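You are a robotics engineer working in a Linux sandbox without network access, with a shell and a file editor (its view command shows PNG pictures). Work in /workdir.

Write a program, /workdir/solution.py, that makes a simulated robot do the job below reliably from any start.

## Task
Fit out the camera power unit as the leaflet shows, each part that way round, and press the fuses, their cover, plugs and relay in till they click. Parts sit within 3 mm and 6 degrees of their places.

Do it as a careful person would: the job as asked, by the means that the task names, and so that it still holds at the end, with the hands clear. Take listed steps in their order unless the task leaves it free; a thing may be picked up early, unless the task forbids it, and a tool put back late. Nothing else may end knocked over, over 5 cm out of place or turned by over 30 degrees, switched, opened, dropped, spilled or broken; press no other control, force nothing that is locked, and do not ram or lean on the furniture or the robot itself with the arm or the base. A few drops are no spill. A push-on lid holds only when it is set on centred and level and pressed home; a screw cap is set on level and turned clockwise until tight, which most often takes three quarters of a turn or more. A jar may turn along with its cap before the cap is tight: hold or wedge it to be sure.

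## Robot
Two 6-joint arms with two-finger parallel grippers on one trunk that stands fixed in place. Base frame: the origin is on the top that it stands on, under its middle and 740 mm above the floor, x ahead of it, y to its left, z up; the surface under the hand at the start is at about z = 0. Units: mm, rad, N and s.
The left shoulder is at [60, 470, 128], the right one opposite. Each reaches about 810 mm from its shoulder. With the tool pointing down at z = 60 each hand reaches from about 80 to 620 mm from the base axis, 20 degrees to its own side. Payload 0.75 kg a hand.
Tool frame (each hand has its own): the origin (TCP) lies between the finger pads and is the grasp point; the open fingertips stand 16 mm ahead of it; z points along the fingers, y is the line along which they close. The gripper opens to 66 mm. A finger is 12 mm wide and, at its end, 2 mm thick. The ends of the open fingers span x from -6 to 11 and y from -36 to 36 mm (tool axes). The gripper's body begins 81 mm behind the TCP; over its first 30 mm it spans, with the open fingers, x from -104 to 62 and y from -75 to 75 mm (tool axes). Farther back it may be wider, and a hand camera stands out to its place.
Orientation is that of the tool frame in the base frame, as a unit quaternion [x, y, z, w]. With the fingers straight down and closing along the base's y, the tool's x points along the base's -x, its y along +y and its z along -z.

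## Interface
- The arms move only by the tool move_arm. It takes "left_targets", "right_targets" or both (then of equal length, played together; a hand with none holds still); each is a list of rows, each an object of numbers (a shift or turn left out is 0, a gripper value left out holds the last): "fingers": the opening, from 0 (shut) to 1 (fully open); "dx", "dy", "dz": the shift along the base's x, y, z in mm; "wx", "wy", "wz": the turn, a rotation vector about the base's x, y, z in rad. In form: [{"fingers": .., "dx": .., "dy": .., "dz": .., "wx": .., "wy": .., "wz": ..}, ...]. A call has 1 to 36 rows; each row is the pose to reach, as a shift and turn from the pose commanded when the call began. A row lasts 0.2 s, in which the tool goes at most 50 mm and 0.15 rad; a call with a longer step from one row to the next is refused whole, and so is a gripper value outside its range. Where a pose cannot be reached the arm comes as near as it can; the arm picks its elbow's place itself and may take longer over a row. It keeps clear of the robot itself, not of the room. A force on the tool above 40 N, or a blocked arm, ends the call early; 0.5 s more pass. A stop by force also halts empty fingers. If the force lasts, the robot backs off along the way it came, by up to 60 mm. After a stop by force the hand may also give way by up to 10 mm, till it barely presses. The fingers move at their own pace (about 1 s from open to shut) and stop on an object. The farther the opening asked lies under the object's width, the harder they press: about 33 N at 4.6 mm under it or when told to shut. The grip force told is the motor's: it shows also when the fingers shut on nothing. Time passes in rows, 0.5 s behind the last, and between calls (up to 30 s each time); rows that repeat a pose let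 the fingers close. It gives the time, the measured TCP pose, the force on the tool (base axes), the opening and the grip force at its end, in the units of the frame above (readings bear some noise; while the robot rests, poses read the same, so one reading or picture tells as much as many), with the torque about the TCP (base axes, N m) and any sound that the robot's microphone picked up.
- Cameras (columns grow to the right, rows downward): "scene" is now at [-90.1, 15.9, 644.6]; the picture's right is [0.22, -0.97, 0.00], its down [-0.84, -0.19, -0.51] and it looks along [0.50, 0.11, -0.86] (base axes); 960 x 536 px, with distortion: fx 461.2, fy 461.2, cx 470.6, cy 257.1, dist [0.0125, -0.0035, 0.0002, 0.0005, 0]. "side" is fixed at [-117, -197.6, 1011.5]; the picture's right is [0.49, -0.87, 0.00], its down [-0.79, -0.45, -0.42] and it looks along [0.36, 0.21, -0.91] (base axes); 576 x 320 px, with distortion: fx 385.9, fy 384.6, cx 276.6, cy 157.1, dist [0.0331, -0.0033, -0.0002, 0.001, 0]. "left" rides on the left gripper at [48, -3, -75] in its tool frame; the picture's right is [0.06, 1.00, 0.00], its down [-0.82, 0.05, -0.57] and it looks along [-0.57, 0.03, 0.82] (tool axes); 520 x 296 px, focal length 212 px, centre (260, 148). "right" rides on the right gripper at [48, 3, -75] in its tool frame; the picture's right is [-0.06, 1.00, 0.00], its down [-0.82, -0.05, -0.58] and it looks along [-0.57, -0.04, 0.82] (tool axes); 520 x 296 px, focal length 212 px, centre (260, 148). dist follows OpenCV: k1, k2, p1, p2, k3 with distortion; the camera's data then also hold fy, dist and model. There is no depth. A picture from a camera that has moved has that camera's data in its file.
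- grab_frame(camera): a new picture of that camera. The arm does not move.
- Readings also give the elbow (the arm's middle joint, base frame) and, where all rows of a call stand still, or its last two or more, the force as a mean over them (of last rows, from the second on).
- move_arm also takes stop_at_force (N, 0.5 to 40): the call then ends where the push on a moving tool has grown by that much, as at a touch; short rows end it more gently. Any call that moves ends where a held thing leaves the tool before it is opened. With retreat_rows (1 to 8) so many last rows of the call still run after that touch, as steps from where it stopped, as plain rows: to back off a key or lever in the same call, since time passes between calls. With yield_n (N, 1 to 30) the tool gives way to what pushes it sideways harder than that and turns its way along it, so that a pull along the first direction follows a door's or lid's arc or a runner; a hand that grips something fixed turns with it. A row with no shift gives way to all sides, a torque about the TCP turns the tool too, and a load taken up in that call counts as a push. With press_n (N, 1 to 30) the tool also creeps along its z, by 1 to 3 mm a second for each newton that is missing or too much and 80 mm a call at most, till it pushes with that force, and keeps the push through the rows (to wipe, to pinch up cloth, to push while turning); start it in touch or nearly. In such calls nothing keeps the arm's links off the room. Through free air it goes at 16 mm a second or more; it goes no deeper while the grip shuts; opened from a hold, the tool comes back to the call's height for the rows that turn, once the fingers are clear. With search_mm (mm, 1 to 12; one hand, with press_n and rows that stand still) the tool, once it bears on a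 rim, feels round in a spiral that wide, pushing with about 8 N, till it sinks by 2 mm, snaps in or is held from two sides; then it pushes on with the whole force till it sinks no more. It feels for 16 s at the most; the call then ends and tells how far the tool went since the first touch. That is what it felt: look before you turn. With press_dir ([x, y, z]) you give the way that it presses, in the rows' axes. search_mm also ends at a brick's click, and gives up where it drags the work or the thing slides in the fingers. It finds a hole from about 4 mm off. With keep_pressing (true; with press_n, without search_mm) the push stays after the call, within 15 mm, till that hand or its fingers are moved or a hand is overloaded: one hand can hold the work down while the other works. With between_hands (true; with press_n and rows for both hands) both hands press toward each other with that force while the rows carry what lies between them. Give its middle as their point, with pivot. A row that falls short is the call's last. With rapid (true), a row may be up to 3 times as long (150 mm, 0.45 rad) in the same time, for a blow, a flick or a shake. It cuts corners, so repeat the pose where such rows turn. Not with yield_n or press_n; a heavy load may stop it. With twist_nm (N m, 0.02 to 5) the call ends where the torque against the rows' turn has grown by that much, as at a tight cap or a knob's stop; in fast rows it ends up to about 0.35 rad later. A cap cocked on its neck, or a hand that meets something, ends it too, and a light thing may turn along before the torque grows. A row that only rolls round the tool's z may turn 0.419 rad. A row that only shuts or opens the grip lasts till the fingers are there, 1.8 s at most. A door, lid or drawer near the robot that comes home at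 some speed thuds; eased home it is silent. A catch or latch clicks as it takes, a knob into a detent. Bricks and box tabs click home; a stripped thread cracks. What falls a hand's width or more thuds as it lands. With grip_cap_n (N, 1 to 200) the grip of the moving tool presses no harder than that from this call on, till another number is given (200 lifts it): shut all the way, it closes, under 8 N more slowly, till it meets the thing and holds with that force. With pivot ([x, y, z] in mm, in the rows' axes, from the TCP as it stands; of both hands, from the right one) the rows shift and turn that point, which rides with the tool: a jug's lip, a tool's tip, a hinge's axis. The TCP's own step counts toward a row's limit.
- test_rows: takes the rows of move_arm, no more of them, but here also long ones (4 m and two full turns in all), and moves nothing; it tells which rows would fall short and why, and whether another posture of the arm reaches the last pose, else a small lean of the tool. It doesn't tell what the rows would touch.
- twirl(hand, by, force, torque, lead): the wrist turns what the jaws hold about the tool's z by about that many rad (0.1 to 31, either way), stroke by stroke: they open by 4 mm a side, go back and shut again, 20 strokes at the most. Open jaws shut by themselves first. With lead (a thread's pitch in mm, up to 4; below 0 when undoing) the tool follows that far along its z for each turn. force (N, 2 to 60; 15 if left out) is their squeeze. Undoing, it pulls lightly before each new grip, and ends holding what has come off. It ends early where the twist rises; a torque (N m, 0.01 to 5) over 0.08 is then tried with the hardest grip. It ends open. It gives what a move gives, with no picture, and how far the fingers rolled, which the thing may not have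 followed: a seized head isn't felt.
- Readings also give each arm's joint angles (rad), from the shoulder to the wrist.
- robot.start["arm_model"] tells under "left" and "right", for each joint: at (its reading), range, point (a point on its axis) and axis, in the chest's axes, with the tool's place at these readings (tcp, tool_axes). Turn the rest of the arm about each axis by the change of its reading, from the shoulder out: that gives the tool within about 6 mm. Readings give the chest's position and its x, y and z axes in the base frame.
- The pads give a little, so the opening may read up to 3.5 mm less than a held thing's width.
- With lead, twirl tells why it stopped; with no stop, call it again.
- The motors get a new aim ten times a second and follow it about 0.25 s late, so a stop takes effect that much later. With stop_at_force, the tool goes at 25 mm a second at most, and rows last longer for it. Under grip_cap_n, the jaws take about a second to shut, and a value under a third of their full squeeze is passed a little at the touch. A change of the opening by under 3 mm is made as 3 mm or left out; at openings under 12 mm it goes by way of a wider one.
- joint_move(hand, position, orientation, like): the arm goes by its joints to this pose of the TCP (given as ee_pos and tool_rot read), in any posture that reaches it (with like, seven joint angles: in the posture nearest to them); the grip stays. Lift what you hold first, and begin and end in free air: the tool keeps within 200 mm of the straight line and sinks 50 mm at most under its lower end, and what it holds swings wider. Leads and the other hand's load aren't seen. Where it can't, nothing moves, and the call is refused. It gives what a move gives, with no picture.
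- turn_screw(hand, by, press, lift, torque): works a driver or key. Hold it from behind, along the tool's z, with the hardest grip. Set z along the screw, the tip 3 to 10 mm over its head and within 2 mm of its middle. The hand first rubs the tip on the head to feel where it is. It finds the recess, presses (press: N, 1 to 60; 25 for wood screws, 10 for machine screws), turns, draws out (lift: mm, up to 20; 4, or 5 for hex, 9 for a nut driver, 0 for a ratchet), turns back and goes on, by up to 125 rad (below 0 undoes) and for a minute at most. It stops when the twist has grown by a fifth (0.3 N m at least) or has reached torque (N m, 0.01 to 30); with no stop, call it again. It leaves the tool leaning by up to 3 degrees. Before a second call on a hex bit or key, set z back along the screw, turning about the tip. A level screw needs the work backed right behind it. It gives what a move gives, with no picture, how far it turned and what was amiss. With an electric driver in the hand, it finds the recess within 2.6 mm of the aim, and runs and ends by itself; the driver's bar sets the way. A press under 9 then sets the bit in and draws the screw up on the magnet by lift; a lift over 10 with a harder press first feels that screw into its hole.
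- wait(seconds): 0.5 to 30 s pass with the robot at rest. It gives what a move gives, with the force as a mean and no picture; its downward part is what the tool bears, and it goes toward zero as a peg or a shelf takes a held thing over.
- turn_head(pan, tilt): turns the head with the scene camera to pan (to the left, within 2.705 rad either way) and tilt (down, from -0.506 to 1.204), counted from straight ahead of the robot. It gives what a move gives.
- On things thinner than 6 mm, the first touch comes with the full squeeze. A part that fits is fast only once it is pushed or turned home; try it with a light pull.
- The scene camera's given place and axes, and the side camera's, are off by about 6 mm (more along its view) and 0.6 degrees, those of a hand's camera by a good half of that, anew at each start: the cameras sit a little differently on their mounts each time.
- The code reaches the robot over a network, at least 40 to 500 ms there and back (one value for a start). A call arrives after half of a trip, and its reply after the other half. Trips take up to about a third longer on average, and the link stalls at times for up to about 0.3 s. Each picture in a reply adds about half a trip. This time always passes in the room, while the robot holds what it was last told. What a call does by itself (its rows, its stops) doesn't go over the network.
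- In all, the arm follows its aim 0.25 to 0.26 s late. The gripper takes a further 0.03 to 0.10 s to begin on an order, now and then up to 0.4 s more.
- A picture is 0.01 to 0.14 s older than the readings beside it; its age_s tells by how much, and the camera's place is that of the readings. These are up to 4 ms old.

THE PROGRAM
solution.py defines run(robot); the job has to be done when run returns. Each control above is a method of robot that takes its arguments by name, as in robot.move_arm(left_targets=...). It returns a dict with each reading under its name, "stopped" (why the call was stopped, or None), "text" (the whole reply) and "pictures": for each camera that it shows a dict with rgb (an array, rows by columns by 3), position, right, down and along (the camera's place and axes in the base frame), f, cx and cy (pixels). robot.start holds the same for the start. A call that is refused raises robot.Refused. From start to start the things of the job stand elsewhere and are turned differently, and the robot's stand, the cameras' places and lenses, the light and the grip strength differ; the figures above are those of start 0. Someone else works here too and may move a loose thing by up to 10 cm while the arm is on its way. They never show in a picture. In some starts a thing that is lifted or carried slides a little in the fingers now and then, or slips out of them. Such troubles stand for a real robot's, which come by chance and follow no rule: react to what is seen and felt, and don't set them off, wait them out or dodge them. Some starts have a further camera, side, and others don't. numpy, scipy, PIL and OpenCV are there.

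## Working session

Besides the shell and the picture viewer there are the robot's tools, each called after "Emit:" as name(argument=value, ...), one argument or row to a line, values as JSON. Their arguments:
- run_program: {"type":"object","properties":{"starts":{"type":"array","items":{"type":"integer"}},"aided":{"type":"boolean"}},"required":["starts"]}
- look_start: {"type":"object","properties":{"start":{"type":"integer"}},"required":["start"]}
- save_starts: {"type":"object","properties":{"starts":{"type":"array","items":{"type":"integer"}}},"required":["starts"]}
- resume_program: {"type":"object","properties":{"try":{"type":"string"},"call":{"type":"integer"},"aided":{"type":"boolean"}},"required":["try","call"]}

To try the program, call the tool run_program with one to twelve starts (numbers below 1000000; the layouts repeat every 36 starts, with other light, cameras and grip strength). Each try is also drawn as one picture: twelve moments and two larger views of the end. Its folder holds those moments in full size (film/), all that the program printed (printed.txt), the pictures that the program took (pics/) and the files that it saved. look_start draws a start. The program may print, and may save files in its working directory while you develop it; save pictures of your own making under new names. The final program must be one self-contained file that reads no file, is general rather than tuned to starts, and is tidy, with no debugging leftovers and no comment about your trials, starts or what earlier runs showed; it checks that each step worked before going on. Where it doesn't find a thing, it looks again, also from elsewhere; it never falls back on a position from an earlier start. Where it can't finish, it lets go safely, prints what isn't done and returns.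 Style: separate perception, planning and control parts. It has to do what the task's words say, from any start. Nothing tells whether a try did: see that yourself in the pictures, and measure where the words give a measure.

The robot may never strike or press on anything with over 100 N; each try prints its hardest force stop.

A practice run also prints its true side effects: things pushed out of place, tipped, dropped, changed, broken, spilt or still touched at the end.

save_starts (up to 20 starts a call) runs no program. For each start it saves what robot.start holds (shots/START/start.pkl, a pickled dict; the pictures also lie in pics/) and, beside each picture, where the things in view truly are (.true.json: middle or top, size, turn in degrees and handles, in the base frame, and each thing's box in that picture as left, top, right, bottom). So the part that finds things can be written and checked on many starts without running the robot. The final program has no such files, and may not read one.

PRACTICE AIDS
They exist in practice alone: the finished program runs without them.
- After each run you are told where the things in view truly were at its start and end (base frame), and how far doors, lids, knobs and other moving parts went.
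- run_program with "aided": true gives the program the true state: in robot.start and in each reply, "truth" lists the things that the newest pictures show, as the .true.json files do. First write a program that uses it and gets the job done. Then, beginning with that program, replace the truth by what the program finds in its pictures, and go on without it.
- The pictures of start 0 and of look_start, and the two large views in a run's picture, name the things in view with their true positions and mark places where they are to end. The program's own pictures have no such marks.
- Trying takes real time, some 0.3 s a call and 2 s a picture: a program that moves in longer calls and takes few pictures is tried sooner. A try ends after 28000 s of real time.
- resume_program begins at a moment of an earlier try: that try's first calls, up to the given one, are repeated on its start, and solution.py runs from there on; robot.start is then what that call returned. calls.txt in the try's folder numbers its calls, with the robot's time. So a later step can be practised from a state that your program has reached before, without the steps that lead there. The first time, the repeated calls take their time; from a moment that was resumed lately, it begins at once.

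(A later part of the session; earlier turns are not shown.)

Emit:
run_program(
  starts=[18000,36003,54006,72009,108012,144015,216018,360021,540024,720027],
)

```text
start 18000: the program ran to its end; ended at 1933 s after 922 calls; force stops 0; side effects: none; picture: runs/051_start18000/film.png
truly, at the start (base frame, mm): supply module middle [58.0, 185.0, 17.0], turned -67.0 degrees; backup battery middle [424.0, 316.0, 26.0], turned 66.0 degrees; purple fuse middle [262.0, -302.0, 3.0], turned 141.0 degrees; pink fuse middle [158.0, -50.0, 3.0], turned -170.0 degrees; orange fuse middle [231.0, -49.0, 3.0], turned -62.0 degrees; red fuse middle [393.0, -111.0, 3.0], turned -25.0 degrees; output plug middle [449.0, 132.0, 6.0], turned 156.0 degrees; output plug middle [346.0, -159.0, 6.0], turned -103.0 degrees; output plug middle [451.0, 37.0, 6.0], turned -66.0 degrees; output plug middle [437.0, -193.0, 6.0], turned -71.0 degrees; blue relay middle [167.0, 27.0, 14.0], turned 30.0 degrees; fuse cover middle [215.0, 313.0, 14.0], turned -138.0 degrees; fuse stand middle [278.0, -145.0, 8.0], turned -90.0 degrees; power unit chassis middle [313.0, 100.0, 11.0], turned -90.0 degrees; leaflet middle [594.0, 185.0, 133.0], turned -85.0 degrees; sealing ring middle [380.0, -376.0, 18.0], turned -90.0 degrees
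truly, at the end (base frame, mm): supply module middle [369.0, 161.0, 23.0], turned -90.0 degrees; backup battery middle [369.0, 41.0, 32.0], turned -90.0 degrees; purple fuse middle [297.0, 191.0, 22.0], turned -91.0 degrees; pink fuse middle [297.0, 157.0, 22.0], turned -90.0 degrees; orange fuse middle [297.0, 123.0, 22.0], turned -90.0 degrees; red fuse middle [297.0, 89.0, 22.0], turned 90.0 degrees; output plug middle [247.0, 157.0, 24.0], turned 90.0 degrees; output plug middle [247.0, 89.0, 24.0], turned 90.0 degrees; output plug middle [247.0, 123.0, 24.0], turned 90.0 degrees; output plug middle [247.0, 191.0, 24.0], turned 91.0 degrees; blue relay middle [283.0, 24.0, 31.0], turned 180.0 degrees; fuse cover middle [297.0, 140.0, 24.0], turned -90.0 degrees; power board middle [296.0, -464.0, 21.0], turned -90.0 degrees; diode ring middle [380.0, -464.0, 19.0], turned -90.0 degrees; sensor board middle [296.0, -376.0, 23.0], turned -90.0 degrees; ribbed parts board middle [338.0, -420.0, 8.0], turned -90.0 degrees
All parts are fitted.

start 36003: the program ran to its end; ended at 1870 s after 822 calls; force stops 0; side effects: none; picture: runs/051_start36003/film.png
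truly, at the start (base frame, mm): supply module middle [82.0, 257.0, 17.0], turned 82.0 degrees; backup battery middle [358.0, 322.0, 26.0], turned -169.0 degrees; purple fuse middle [172.0, -57.0, 3.0], turned 153.0 degrees; pink fuse middle [455.0, -65.0, 3.0], turned 19.0 degrees; orange fuse middle [381.0, -78.0, 3.0], turned 49.0 degrees; red fuse middle [183.0, -131.0, 3.0], turned 74.0 degrees; output plug middle [146.0, -182.0, 6.0], turned 43.0 degrees; output plug middle [473.0, -109.0, 6.0], turned -3.0 degrees; output plug middle [524.0, -217.0, 6.0], turned -114.0 degrees; output plug middle [485.0, 172.0, 6.0], turned 3.0 degrees; blue relay middle [382.0, -136.0, 14.0], turned 104.0 degrees; fuse cover middle [335.0, 417.0, 14.0], turned -11.0 degrees; fuse stand middle [278.0, -145.0, 8.0], turned -90.0 degrees; power unit chassis middle [313.0, 100.0, 11.0], turned -90.0 degrees; leaflet middle [617.0, 176.0, 133.0], turned -91.0 degrees; sealing ring middle [380.0, -376.0, 18.0], turned -90.0 degrees
truly, at the end (base frame, mm): supply module middle [370.0, 159.0, 23.0], turned -90.0 degrees; backup battery middle [370.0, 39.0, 32.0], turned -90.0 degrees; purple fuse middle [297.0, 191.0, 22.0], turned -90.0 degrees; pink fuse middle [297.0, 157.0, 22.0], turned -90.0 degrees; orange fuse middle [297.0, 123.0, 22.0], turned -90.0 degrees; red fuse middle [297.0, 89.0, 22.0], turned -90.0 degrees; output plug middle [247.0, 123.0, 24.0], turned 89.0 degrees; output plug middle [247.0, 191.0, 24.0], turned 89.0 degrees; output plug middle [247.0, 89.0, 24.0], turned 90.0 degrees; output plug middle [247.0, 157.0, 24.0], turned 89.0 degrees; blue relay middle [283.0, 24.0, 31.0], turned 179.0 degrees; fuse cover middle [297.0, 140.0, 24.0], turned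 -90.0 degrees; power board middle [296.0, -464.0, 21.0], turned -90.0 degrees; diode ring middle [380.0, -464.0, 19.0], turned -90.0 degrees; sensor board middle [296.0, -376.0, 23.0], turned -90.0 degrees; ribbed parts board middle [338.0, -420.0, 8.0], turned -90.0 degrees
All parts are fitted.

start 54006: the program ran to its end; ended at 1976 s after 788 calls; force stops 0; side effects: none; picture: runs/051_start54006/film.png
truly, at the start (base frame, mm): supply module middle [250.0, 323.0, 17.0], turned -51.0 degrees; backup battery middle [351.0, 295.0, 26.0], turned -85.0 degrees; purple fuse middle [82.0, -142.0, 3.0], turned -5.0 degrees; pink fuse middle [448.0, -43.0, 3.0], turned 28.0 degrees; orange fuse middle [463.0, -154.0, 3.0], turned 14.0 degrees; red fuse middle [413.0, -151.0, 3.0], turned 40.0 degrees; output plug middle [474.0, 49.0, 6.0], turned -15.0 degrees; output plug middle [371.0, -111.0, 6.0], turned 44.0 degrees; output plug middle [92.0, -246.0, 6.0], turned -101.0 degrees; output plug middle [174.0, -246.0, 6.0], turned 36.0 degrees; blue relay middle [100.0, 43.0, 14.0], turned 130.0 degrees; fuse cover middle [433.0, 457.0, 14.0], turned 14.0 degrees; fuse stand middle [278.0, -145.0, 8.0], turned -90.0 degrees; power unit chassis middle [313.0, 100.0, 11.0], turned -90.0 degrees; leaflet middle [629.0, 95.0, 133.0], turned -90.0 degrees; sealing ring middle [380.0, -376.0, 18.0], turned -90.0 degrees
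truly, at the end (base frame, mm): supply module middle [369.0, 159.0, 23.0], turned -90.0 degrees; backup battery middle [370.0, 40.0, 32.0], turned -90.0 degrees; purple fuse middle [297.0, 191.0, 22.0], turned -90.0 degrees; pink fuse middle [297.0, 157.0, 22.0], turned -91.0 degrees; orange fuse middle [297.0, 123.0, 22.0], turned 91.0 degrees; red fuse middle [297.0, 89.0, 22.0], turned 90.0 degrees; output plug middle [247.0, 191.0, 24.0], turned 90.0 degrees; output plug middle [247.0, 157.0, 24.0], turned 87.0 degrees; output plug middle [247.0, 89.0, 24.0], turned 90.0 degrees; output plug middle [247.0, 123.0, 24.0], turned 90.0 degrees; blue relay middle [283.0, 24.0, 31.0], turned 180.0 degrees; fuse cover middle [297.0, 140.0, 24.0], turned 90.0 degrees; power board middle [296.0, -464.0, 21.0], turned -90.0 degrees; diode ring middle [380.0, -464.0, 19.0], turned -90.0 degrees; sensor board middle [296.0, -376.0, 23.0], turned -90.0 degrees; ribbed parts board middle [338.0, -420.0, 8.0], turned -90.0 degrees
All parts are fitted.

start 72009: the program ran to its end; ended at 1803 s after 855 calls; force stops 0; side effects: none; picture: runs/051_start72009/film.png
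truly, at the start (base frame, mm): supply module middle [132.0, 272.0, 17.0], turned -74.0 degrees; backup battery middle [378.0, 333.0, 26.0], turned -180.0 degrees; purple fuse middle [373.0, -152.0, 3.0], turned -23.0 degrees; pink fuse middle [156.0, -173.0, 3.0], turned -95.0 degrees; orange fuse middle [490.0, -10.0, 3.0], turned 116.0 degrees; red fuse middle [135.0, -241.0, 3.0], turned 64.0 degrees; output plug middle [100.0, -82.0, 6.0], turned 68.0 degrees; output plug middle [116.0, -168.0, 6.0], turned 129.0 degrees; output plug middle [418.0, -96.0, 6.0], turned 22.0 degrees; output plug middle [370.0, -64.0, 6.0], turned 119.0 degrees; blue relay middle [340.0, -300.0, 14.0], turned 82.0 degrees; fuse cover middle [474.0, 144.0, 14.0], turned 71.0 degrees; fuse stand middle [278.0, -145.0, 8.0], turned -90.0 degrees; power unit chassis middle [313.0, 100.0, 11.0], turned -90.0 degrees; leaflet middle [631.0, 93.0, 133.0], turned -89.0 degrees; sensor board middle [296.0, -376.0, 23.0], turned -90.0 degrees
truly, at the end (base frame, mm): supply module middle [368.0, 161.0, 23.0], turned -90.0 degrees; backup battery middle [369.0, 40.0, 32.0], turned -90.0 degrees; purple fuse middle [297.0, 191.0, 22.0], turned -90.0 degrees; pink fuse middle [297.0, 157.0, 22.0], turned -90.0 degrees; orange fuse middle [297.0, 123.0, 22.0], turned -90.0 degrees; red fuse middle [297.0, 89.0, 22.0], turned 90.0 degrees; output plug middle [247.0, 89.0, 24.0], turned 90.0 degrees; output plug middle [247.0, 191.0, 24.0], turned 90.0 degrees; output plug middle [247.0, 157.0, 24.0], turned 90.0 degrees; output plug middle [247.0, 123.0, 24.0], turned 89.0 degrees; blue relay middle [283.0, 24.0, 31.0], turned 180.0 degrees; fuse cover middle [297.0, 140.0, 24.0], turned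 90.0 degrees; power board middle [296.0, -464.0, 21.0], turned -90.0 degrees; diode ring middle [380.0, -464.0, 19.0], turned -90.0 degrees; sensor board middle [296.0, -376.0, 23.0], turned -90.0 degrees; ribbed parts board middle [338.0, -420.0, 8.0], turned -90.0 degrees
All parts are fitted.

start 108012: the program ran to its end; ended at 1765 s after 816 calls; force stops 0; side effects: none; picture: runs/051_start108012/film.png
truly, at the start (base frame, mm): supply module middle [113.0, 267.0, 17.0], turned 62.0 degrees; backup battery middle [335.0, 313.0, 26.0], turned -82.0 degrees; purple fuse middle [299.0, -64.0, 9.0], turned 26.0 degrees; pink fuse middle [156.0, 148.0, 3.0], turned 86.0 degrees; orange fuse middle [88.0, -131.0, 3.0], turned -118.0 degrees; red fuse middle [461.0, 121.0, 3.0], turned -90.0 degrees; output plug middle [151.0, 3.0, 6.0], turned 27.0 degrees; output plug middle [456.0, -108.0, 6.0], turned -168.0 degrees; output plug middle [118.0, -291.0, 6.0], turned 155.0 degrees; output plug middle [550.0, -158.0, 6.0], turned -7.0 degrees; blue relay middle [483.0, 54.0, 14.0], turned -15.0 degrees; fuse cover middle [443.0, 358.0, 14.0], turned -129.0 degrees; fuse stand middle [307.0, -134.0, 8.0], turned -77.0 degrees; power unit chassis middle [313.0, 100.0, 11.0], turned -90.0 degrees; leaflet middle [637.0, 100.0, 133.0], turned -90.0 degrees; sealing ring middle [380.0, -376.0, 18.0], turned -90.0 degrees
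truly, at the end (base frame, mm): supply module middle [370.0, 159.0, 23.0], turned -90.0 degrees; backup battery middle [369.0, 41.0, 32.0], turned -90.0 degrees; purple fuse middle [297.0, 191.0, 22.0], turned -91.0 degrees; pink fuse middle [297.0, 157.0, 23.0], turned 90.0 degrees; orange fuse middle [297.0, 123.0, 22.0], turned 91.0 degrees; red fuse middle [297.0, 89.0, 22.0], turned 90.0 degrees; output plug middle [247.0, 89.0, 24.0], turned 90.0 degrees; output plug middle [247.0, 191.0, 24.0], turned 90.0 degrees; output plug middle [247.0, 123.0, 24.0], turned 90.0 degrees; output plug middle [247.0, 157.0, 24.0], turned 90.0 degrees; blue relay middle [283.0, 24.0, 31.0], turned -180.0 degrees; fuse cover middle [297.0, 140.0, 24.0], turned -90.0 degrees; power board middle [296.0, -464.0, 21.0], turned -90.0 degrees; diode ring middle [380.0, -464.0, 19.0], turned -90.0 degrees; sensor board middle [296.0, -376.0, 23.0], turned -90.0 degrees; ribbed parts board middle [338.0, -420.0, 8.0], turned -90.0 degrees
All parts are fitted.

start 144015: the program ran to its end; ended at 1697 s after 823 calls; force stops 0; side effects: none; picture: runs/051_start144015/film.png
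truly, at the start (base frame, mm): supply module middle [392.0, 313.0, 17.0], turned -107.0 degrees; backup battery middle [265.0, 295.0, 26.0], turned 91.0 degrees; purple fuse middle [480.0, -27.0, 3.0], turned 179.0 degrees; pink fuse middle [174.0, 83.0, 3.0], turned 146.0 degrees; orange fuse middle [365.0, -190.0, 3.0], turned 61.0 degrees; red fuse middle [127.0, 6.0, 3.0], turned -63.0 degrees; output plug middle [395.0, -78.0, 6.0], turned 174.0 degrees; output plug middle [115.0, -127.0, 6.0], turned 129.0 degrees; output plug middle [171.0, -44.0, 6.0], turned 79.0 degrees; output plug middle [469.0, 25.0, 6.0], turned 155.0 degrees; blue relay middle [180.0, -258.0, 14.0], turned -27.0 degrees; fuse cover middle [379.0, 413.0, 14.0], turned 171.0 degrees; power unit chassis middle [313.0, 100.0, 11.0], turned -90.0 degrees; fuse stand middle [278.0, -145.0, 8.0], turned -90.0 degrees; leaflet middle [614.0, 86.0, 133.0], turned -88.0 degrees; sensor board middle [296.0, -376.0, 23.0], turned -90.0 degrees
truly, at the end (base frame, mm): supply module middle [368.0, 160.0, 23.0], turned -90.0 degrees; backup battery middle [368.0, 41.0, 32.0], turned -90.0 degrees; purple fuse middle [297.0, 191.0, 22.0], turned -90.0 degrees; pink fuse middle [297.0, 157.0, 22.0], turned 90.0 degrees; orange fuse middle [297.0, 123.0, 22.0], turned -90.0 degrees; red fuse middle [297.0, 89.0, 22.0], turned 90.0 degrees; output plug middle [247.0, 89.0, 24.0], turned 90.0 degrees; output plug middle [247.0, 157.0, 24.0], turned 90.0 degrees; output plug middle [247.0, 123.0, 24.0], turned 89.0 degrees; output plug middle [247.0, 191.0, 24.0], turned 90.0 degrees; blue relay middle [283.0, 24.0, 31.0], turned 179.0 degrees; fuse cover middle [297.0, 140.0, 24.0], turned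 -90.0 degrees; power board middle [296.0, -464.0, 21.0], turned -90.0 degrees; diode ring middle [380.0, -464.0, 19.0], turned -90.0 degrees; sensor board middle [296.0, -376.0, 23.0], turned -90.0 degrees; ribbed parts board middle [338.0, -420.0, 8.0], turned -90.0 degrees
All parts are fitted.

start 216018: the program ran to its end; ended at 1854 s after 814 calls; force stops 0; side effects: none; picture: runs/051_start216018/film.png
truly, at the start (base frame, mm): supply module middle [131.0, 293.0, 17.0], turned 34.0 degrees; backup battery middle [373.0, 402.0, 26.0], turned -46.0 degrees; purple fuse middle [135.0, -149.0, 3.0], turned 26.0 degrees; pink fuse middle [161.0, -94.0, 3.0], turned -74.0 degrees; orange fuse middle [341.0, -148.0, 6.0], turned -8.0 degrees; red fuse middle [348.0, -283.0, 3.0], turned -14.0 degrees; output plug middle [457.0, -222.0, 6.0], turned 70.0 degrees; output plug middle [507.0, 17.0, 6.0], turned -126.0 degrees; output plug middle [449.0, -14.0, 6.0], turned -22.0 degrees; output plug middle [235.0, -308.0, 6.0], turned -179.0 degrees; blue relay middle [402.0, -158.0, 14.0], turned 134.0 degrees; fuse cover middle [478.0, 395.0, 14.0], turned 84.0 degrees; power unit chassis middle [313.0, 100.0, 11.0], turned -90.0 degrees; sealing ring middle [380.0, -376.0, 18.0], turned -90.0 degrees; sensor board middle [296.0, -376.0, 23.0], turned -90.0 degrees; fuse stand middle [281.0, -140.0, 8.0], turned -95.0 degrees
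truly, at the end (base frame, mm): supply module middle [370.0, 159.0, 23.0], turned -90.0 degrees; backup battery middle [370.0, 41.0, 32.0], turned -90.0 degrees; purple fuse middle [297.0, 191.0, 22.0], turned -90.0 degrees; pink fuse middle [297.0, 157.0, 22.0], turned -90.0 degrees; orange fuse middle [297.0, 123.0, 22.0], turned -91.0 degrees; red fuse middle [297.0, 89.0, 22.0], turned -90.0 degrees; output plug middle [247.0, 157.0, 24.0], turned 89.0 degrees; output plug middle [247.0, 191.0, 24.0], turned 90.0 degrees; output plug middle [247.0, 123.0, 24.0], turned 90.0 degrees; output plug middle [247.0, 89.0, 24.0], turned 90.0 degrees; blue relay middle [283.0, 24.0, 31.0], turned 180.0 degrees; fuse cover middle [297.0, 140.0, 24.0], turned 90.0 degrees; power board middle [296.0, -464.0, 21.0], turned -90.0 degrees; diode ring middle [380.0, -464.0, 19.0], turned -90.0 degrees; sensor board middle [296.0, -376.0, 23.0], turned -90.0 degrees; ribbed parts board middle [338.0, -420.0, 8.0], turned -90.0 degrees
All parts are fitted.

start 360021: the program ran to its end; ended at 1558 s after 749 calls; force stops 0; side effects: none; picture: runs/051_start360021/film.png
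truly, at the start (base frame, mm): supply module middle [272.0, 354.0, 17.0], turned 135.0 degrees; backup battery middle [331.0, 492.0, 26.0], turned -93.0 degrees; purple fuse middle [173.0, -10.0, 3.0], turned -132.0 degrees; pink fuse middle [281.0, -229.0, 3.0], turned 43.0 degrees; orange fuse middle [500.0, -118.0, 3.0], turned -137.0 degrees; red fuse middle [342.0, -251.0, 3.0], turned 136.0 degrees; output plug middle [347.0, -23.0, 8.0], turned -119.0 degrees; output plug middle [486.0, -64.0, 6.0], turned -108.0 degrees; output plug middle [473.0, -1.0, 6.0], turned 155.0 degrees; output plug middle [420.0, -236.0, 6.0], turned -150.0 degrees; blue relay middle [481.0, 80.0, 14.0], turned 85.0 degrees; fuse cover middle [437.0, 377.0, 14.0], turned 8.0 degrees; fuse stand middle [278.0, -95.0, 8.0], turned -90.0 degrees; power unit chassis middle [313.0, 150.0, 11.0], turned -90.0 degrees; sensor board middle [296.0, -326.0, 23.0], turned -90.0 degrees; sealing ring middle [380.0, -326.0, 18.0], turned -90.0 degrees
truly, at the end (base frame, mm): supply module middle [369.0, 209.0, 23.0], turned -90.0 degrees; backup battery middle [369.0, 91.0, 32.0], turned -90.0 degrees; purple fuse middle [297.0, 241.0, 22.0], turned -90.0 degrees; pink fuse middle [297.0, 207.0, 22.0], turned -90.0 degrees; orange fuse middle [297.0, 173.0, 22.0], turned -90.0 degrees; red fuse middle [297.0, 139.0, 22.0], turned -89.0 degrees; output plug middle [247.0, 139.0, 24.0], turned 90.0 degrees; output plug middle [247.0, 173.0, 24.0], turned 90.0 degrees; output plug middle [247.0, 241.0, 24.0], turned 90.0 degrees; output plug middle [247.0, 207.0, 24.0], turned 89.0 degrees; blue relay middle [283.0, 74.0, 31.0], turned 180.0 degrees; fuse cover middle [297.0, 190.0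, 24.0], turned 90.0 degrees; power board middle [296.0, -414.0, 21.0], turned -90.0 degrees; diode ring middle [380.0, -414.0, 19.0], turned -90.0 degrees; ribbed parts board middle [338.0, -370.0, 8.0], turned -90.0 degrees; sensor board middle [296.0, -326.0, 23.0], turned -90.0 degrees
All parts are fitted.

start 540024: the program ran to its end; ended at 1733 s after 816 calls; force stops 0; side effects: none; picture: runs/051_start540024/film.png
truly, at the start (base frame, mm): supply module middle [106.0, 191.0, 17.0], turned 141.0 degrees; backup battery middle [294.0, 404.0, 26.0], turned 88.0 degrees; purple fuse middle [294.0, -270.0, 3.0], turned 27.0 degrees; pink fuse middle [462.0, 140.0, 3.0], turned 96.0 degrees; orange fuse middle [427.0, -107.0, 3.0], turned 46.0 degrees; red fuse middle [368.0, -278.0, 3.0], turned 135.0 degrees; output plug middle [146.0, -201.0, 6.0], turned 86.0 degrees; output plug middle [459.0, 10.0, 6.0], turned -6.0 degrees; output plug middle [359.0, -110.0, 9.0], turned 28.0 degrees; output plug middle [467.0, -62.0, 6.0], turned -16.0 degrees; blue relay middle [398.0, -186.0, 14.0], turned 90.0 degrees; fuse cover middle [485.0, 291.0, 14.0], turned -92.0 degrees; fuse stand middle [296.0, -142.0, 8.0], turned -90.0 degrees; power unit chassis middle [313.0, 100.0, 11.0], turned -90.0 degrees; sensor board middle [296.0, -376.0, 23.0], turned -90.0 degrees; sealing ring middle [380.0, -376.0, 18.0], turned -90.0 degrees
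truly, at the end (base frame, mm): supply module middle [370.0, 160.0, 23.0], turned -90.0 degrees; backup battery middle [369.0, 41.0, 32.0], turned -90.0 degrees; purple fuse middle [297.0, 191.0, 22.0], turned -90.0 degrees; pink fuse middle [297.0, 157.0, 22.0], turned -91.0 degrees; orange fuse middle [297.0, 123.0, 22.0], turned -91.0 degrees; red fuse middle [297.0, 89.0, 22.0], turned -90.0 degrees; output plug middle [247.0, 191.0, 24.0], turned 90.0 degrees; output plug middle [247.0, 123.0, 24.0], turned 89.0 degrees; output plug middle [247.0, 89.0, 24.0], turned 89.0 degrees; output plug middle [247.0, 157.0, 24.0], turned 89.0 degrees; blue relay middle [283.0, 24.0, 31.0], turned 179.0 degrees; fuse cover middle [297.0, 140.0, 24.0], turned -90.0 degrees; power board middle [296.0, -464.0, 21.0], turned -90.0 degrees; diode ring middle [380.0, -464.0, 19.0], turned -90.0 degrees; sensor board middle [296.0, -376.0, 23.0], turned -90.0 degrees; ribbed parts board middle [338.0, -420.0, 8.0], turned -90.0 degrees
All parts are fitted.

start 720027: the program ran to its end; ended at 1970 s after 807 calls; force stops 0; side effects: none; picture: runs/051_start720027/film.png
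truly, at the start (base frame, mm): supply module middle [131.0, 252.0, 17.0], turned -140.0 degrees; backup battery middle [353.0, 309.0, 26.0], turned -99.0 degrees; purple fuse middle [446.0, -89.0, 3.0], turned 34.0 degrees; pink fuse middle [370.0, -108.0, 6.0], turned 3.0 degrees; orange fuse middle [332.0, -291.0, 3.0], turned 53.0 degrees; red fuse middle [322.0, -189.0, 9.0], turned 167.0 degrees; output plug middle [456.0, 291.0, 6.0], turned 165.0 degrees; output plug middle [495.0, -27.0, 6.0], turned -119.0 degrees; output plug middle [414.0, -140.0, 6.0], turned 121.0 degrees; output plug middle [225.0, -302.0, 6.0], turned 64.0 degrees; blue relay middle [112.0, -35.0, 14.0], turned -88.0 degrees; fuse cover middle [499.0, 434.0, 14.0], turned -157.0 degrees; fuse stand middle [312.0, -133.0, 8.0], turned -87.0 degrees; power unit chassis middle [313.0, 100.0, 11.0], turned -90.0 degrees; leaflet middle [629.0, 153.0, 133.0], turned -88.0 degrees; sealing ring middle [380.0, -376.0, 18.0], turned -90.0 degrees
truly, at the end (base frame, mm): supply module middle [369.0, 160.0, 23.0], turned -90.0 degrees; backup battery middle [369.0, 41.0, 32.0], turned -90.0 degrees; purple fuse middle [297.0, 191.0, 22.0], turned -90.0 degrees; pink fuse middle [297.0, 157.0, 22.0], turned -91.0 degrees; orange fuse middle [297.0, 123.0, 22.0], turned -91.0 degrees; red fuse middle [297.0, 89.0, 22.0], turned 90.0 degrees; output plug middle [247.0, 191.0, 24.0], turned 90.0 degrees; output plug middle [247.0, 89.0, 24.0], turned 90.0 degrees; output plug middle [247.0, 157.0, 24.0], turned 90.0 degrees; output plug middle [247.0, 123.0, 24.0], turned 90.0 degrees; blue relay middle [283.0, 24.0, 31.0], turned 178.0 degrees; fuse cover middle [297.0, 140.0, 24.0],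 turned -90.0 degrees; power board middle [296.0, -464.0, 21.0], turned -90.0 degrees; diode ring middle [380.0, -464.0, 19.0], turned -90.0 degrees; sensor board middle [296.0, -376.0, 23.0], turned -90.0 degrees; ribbed parts board middle [338.0, -420.0, 8.0], turned -90.0 degrees
All parts are fitted.
```

```bash
cd /workdir; md5sum solution.py runs/051_start720027/solution.py; python3 -m pyflakes solution.py 2>/dev/null | head -3; grep -cE "#dev|trace\(|pickle|open\(" solution.py
```

```text
fefc3700ea40abe61d50ee396b27ee12  solution.py
fefc3700ea40abe61d50ee396b27ee12  runs/051_start720027/solution.py
0
```

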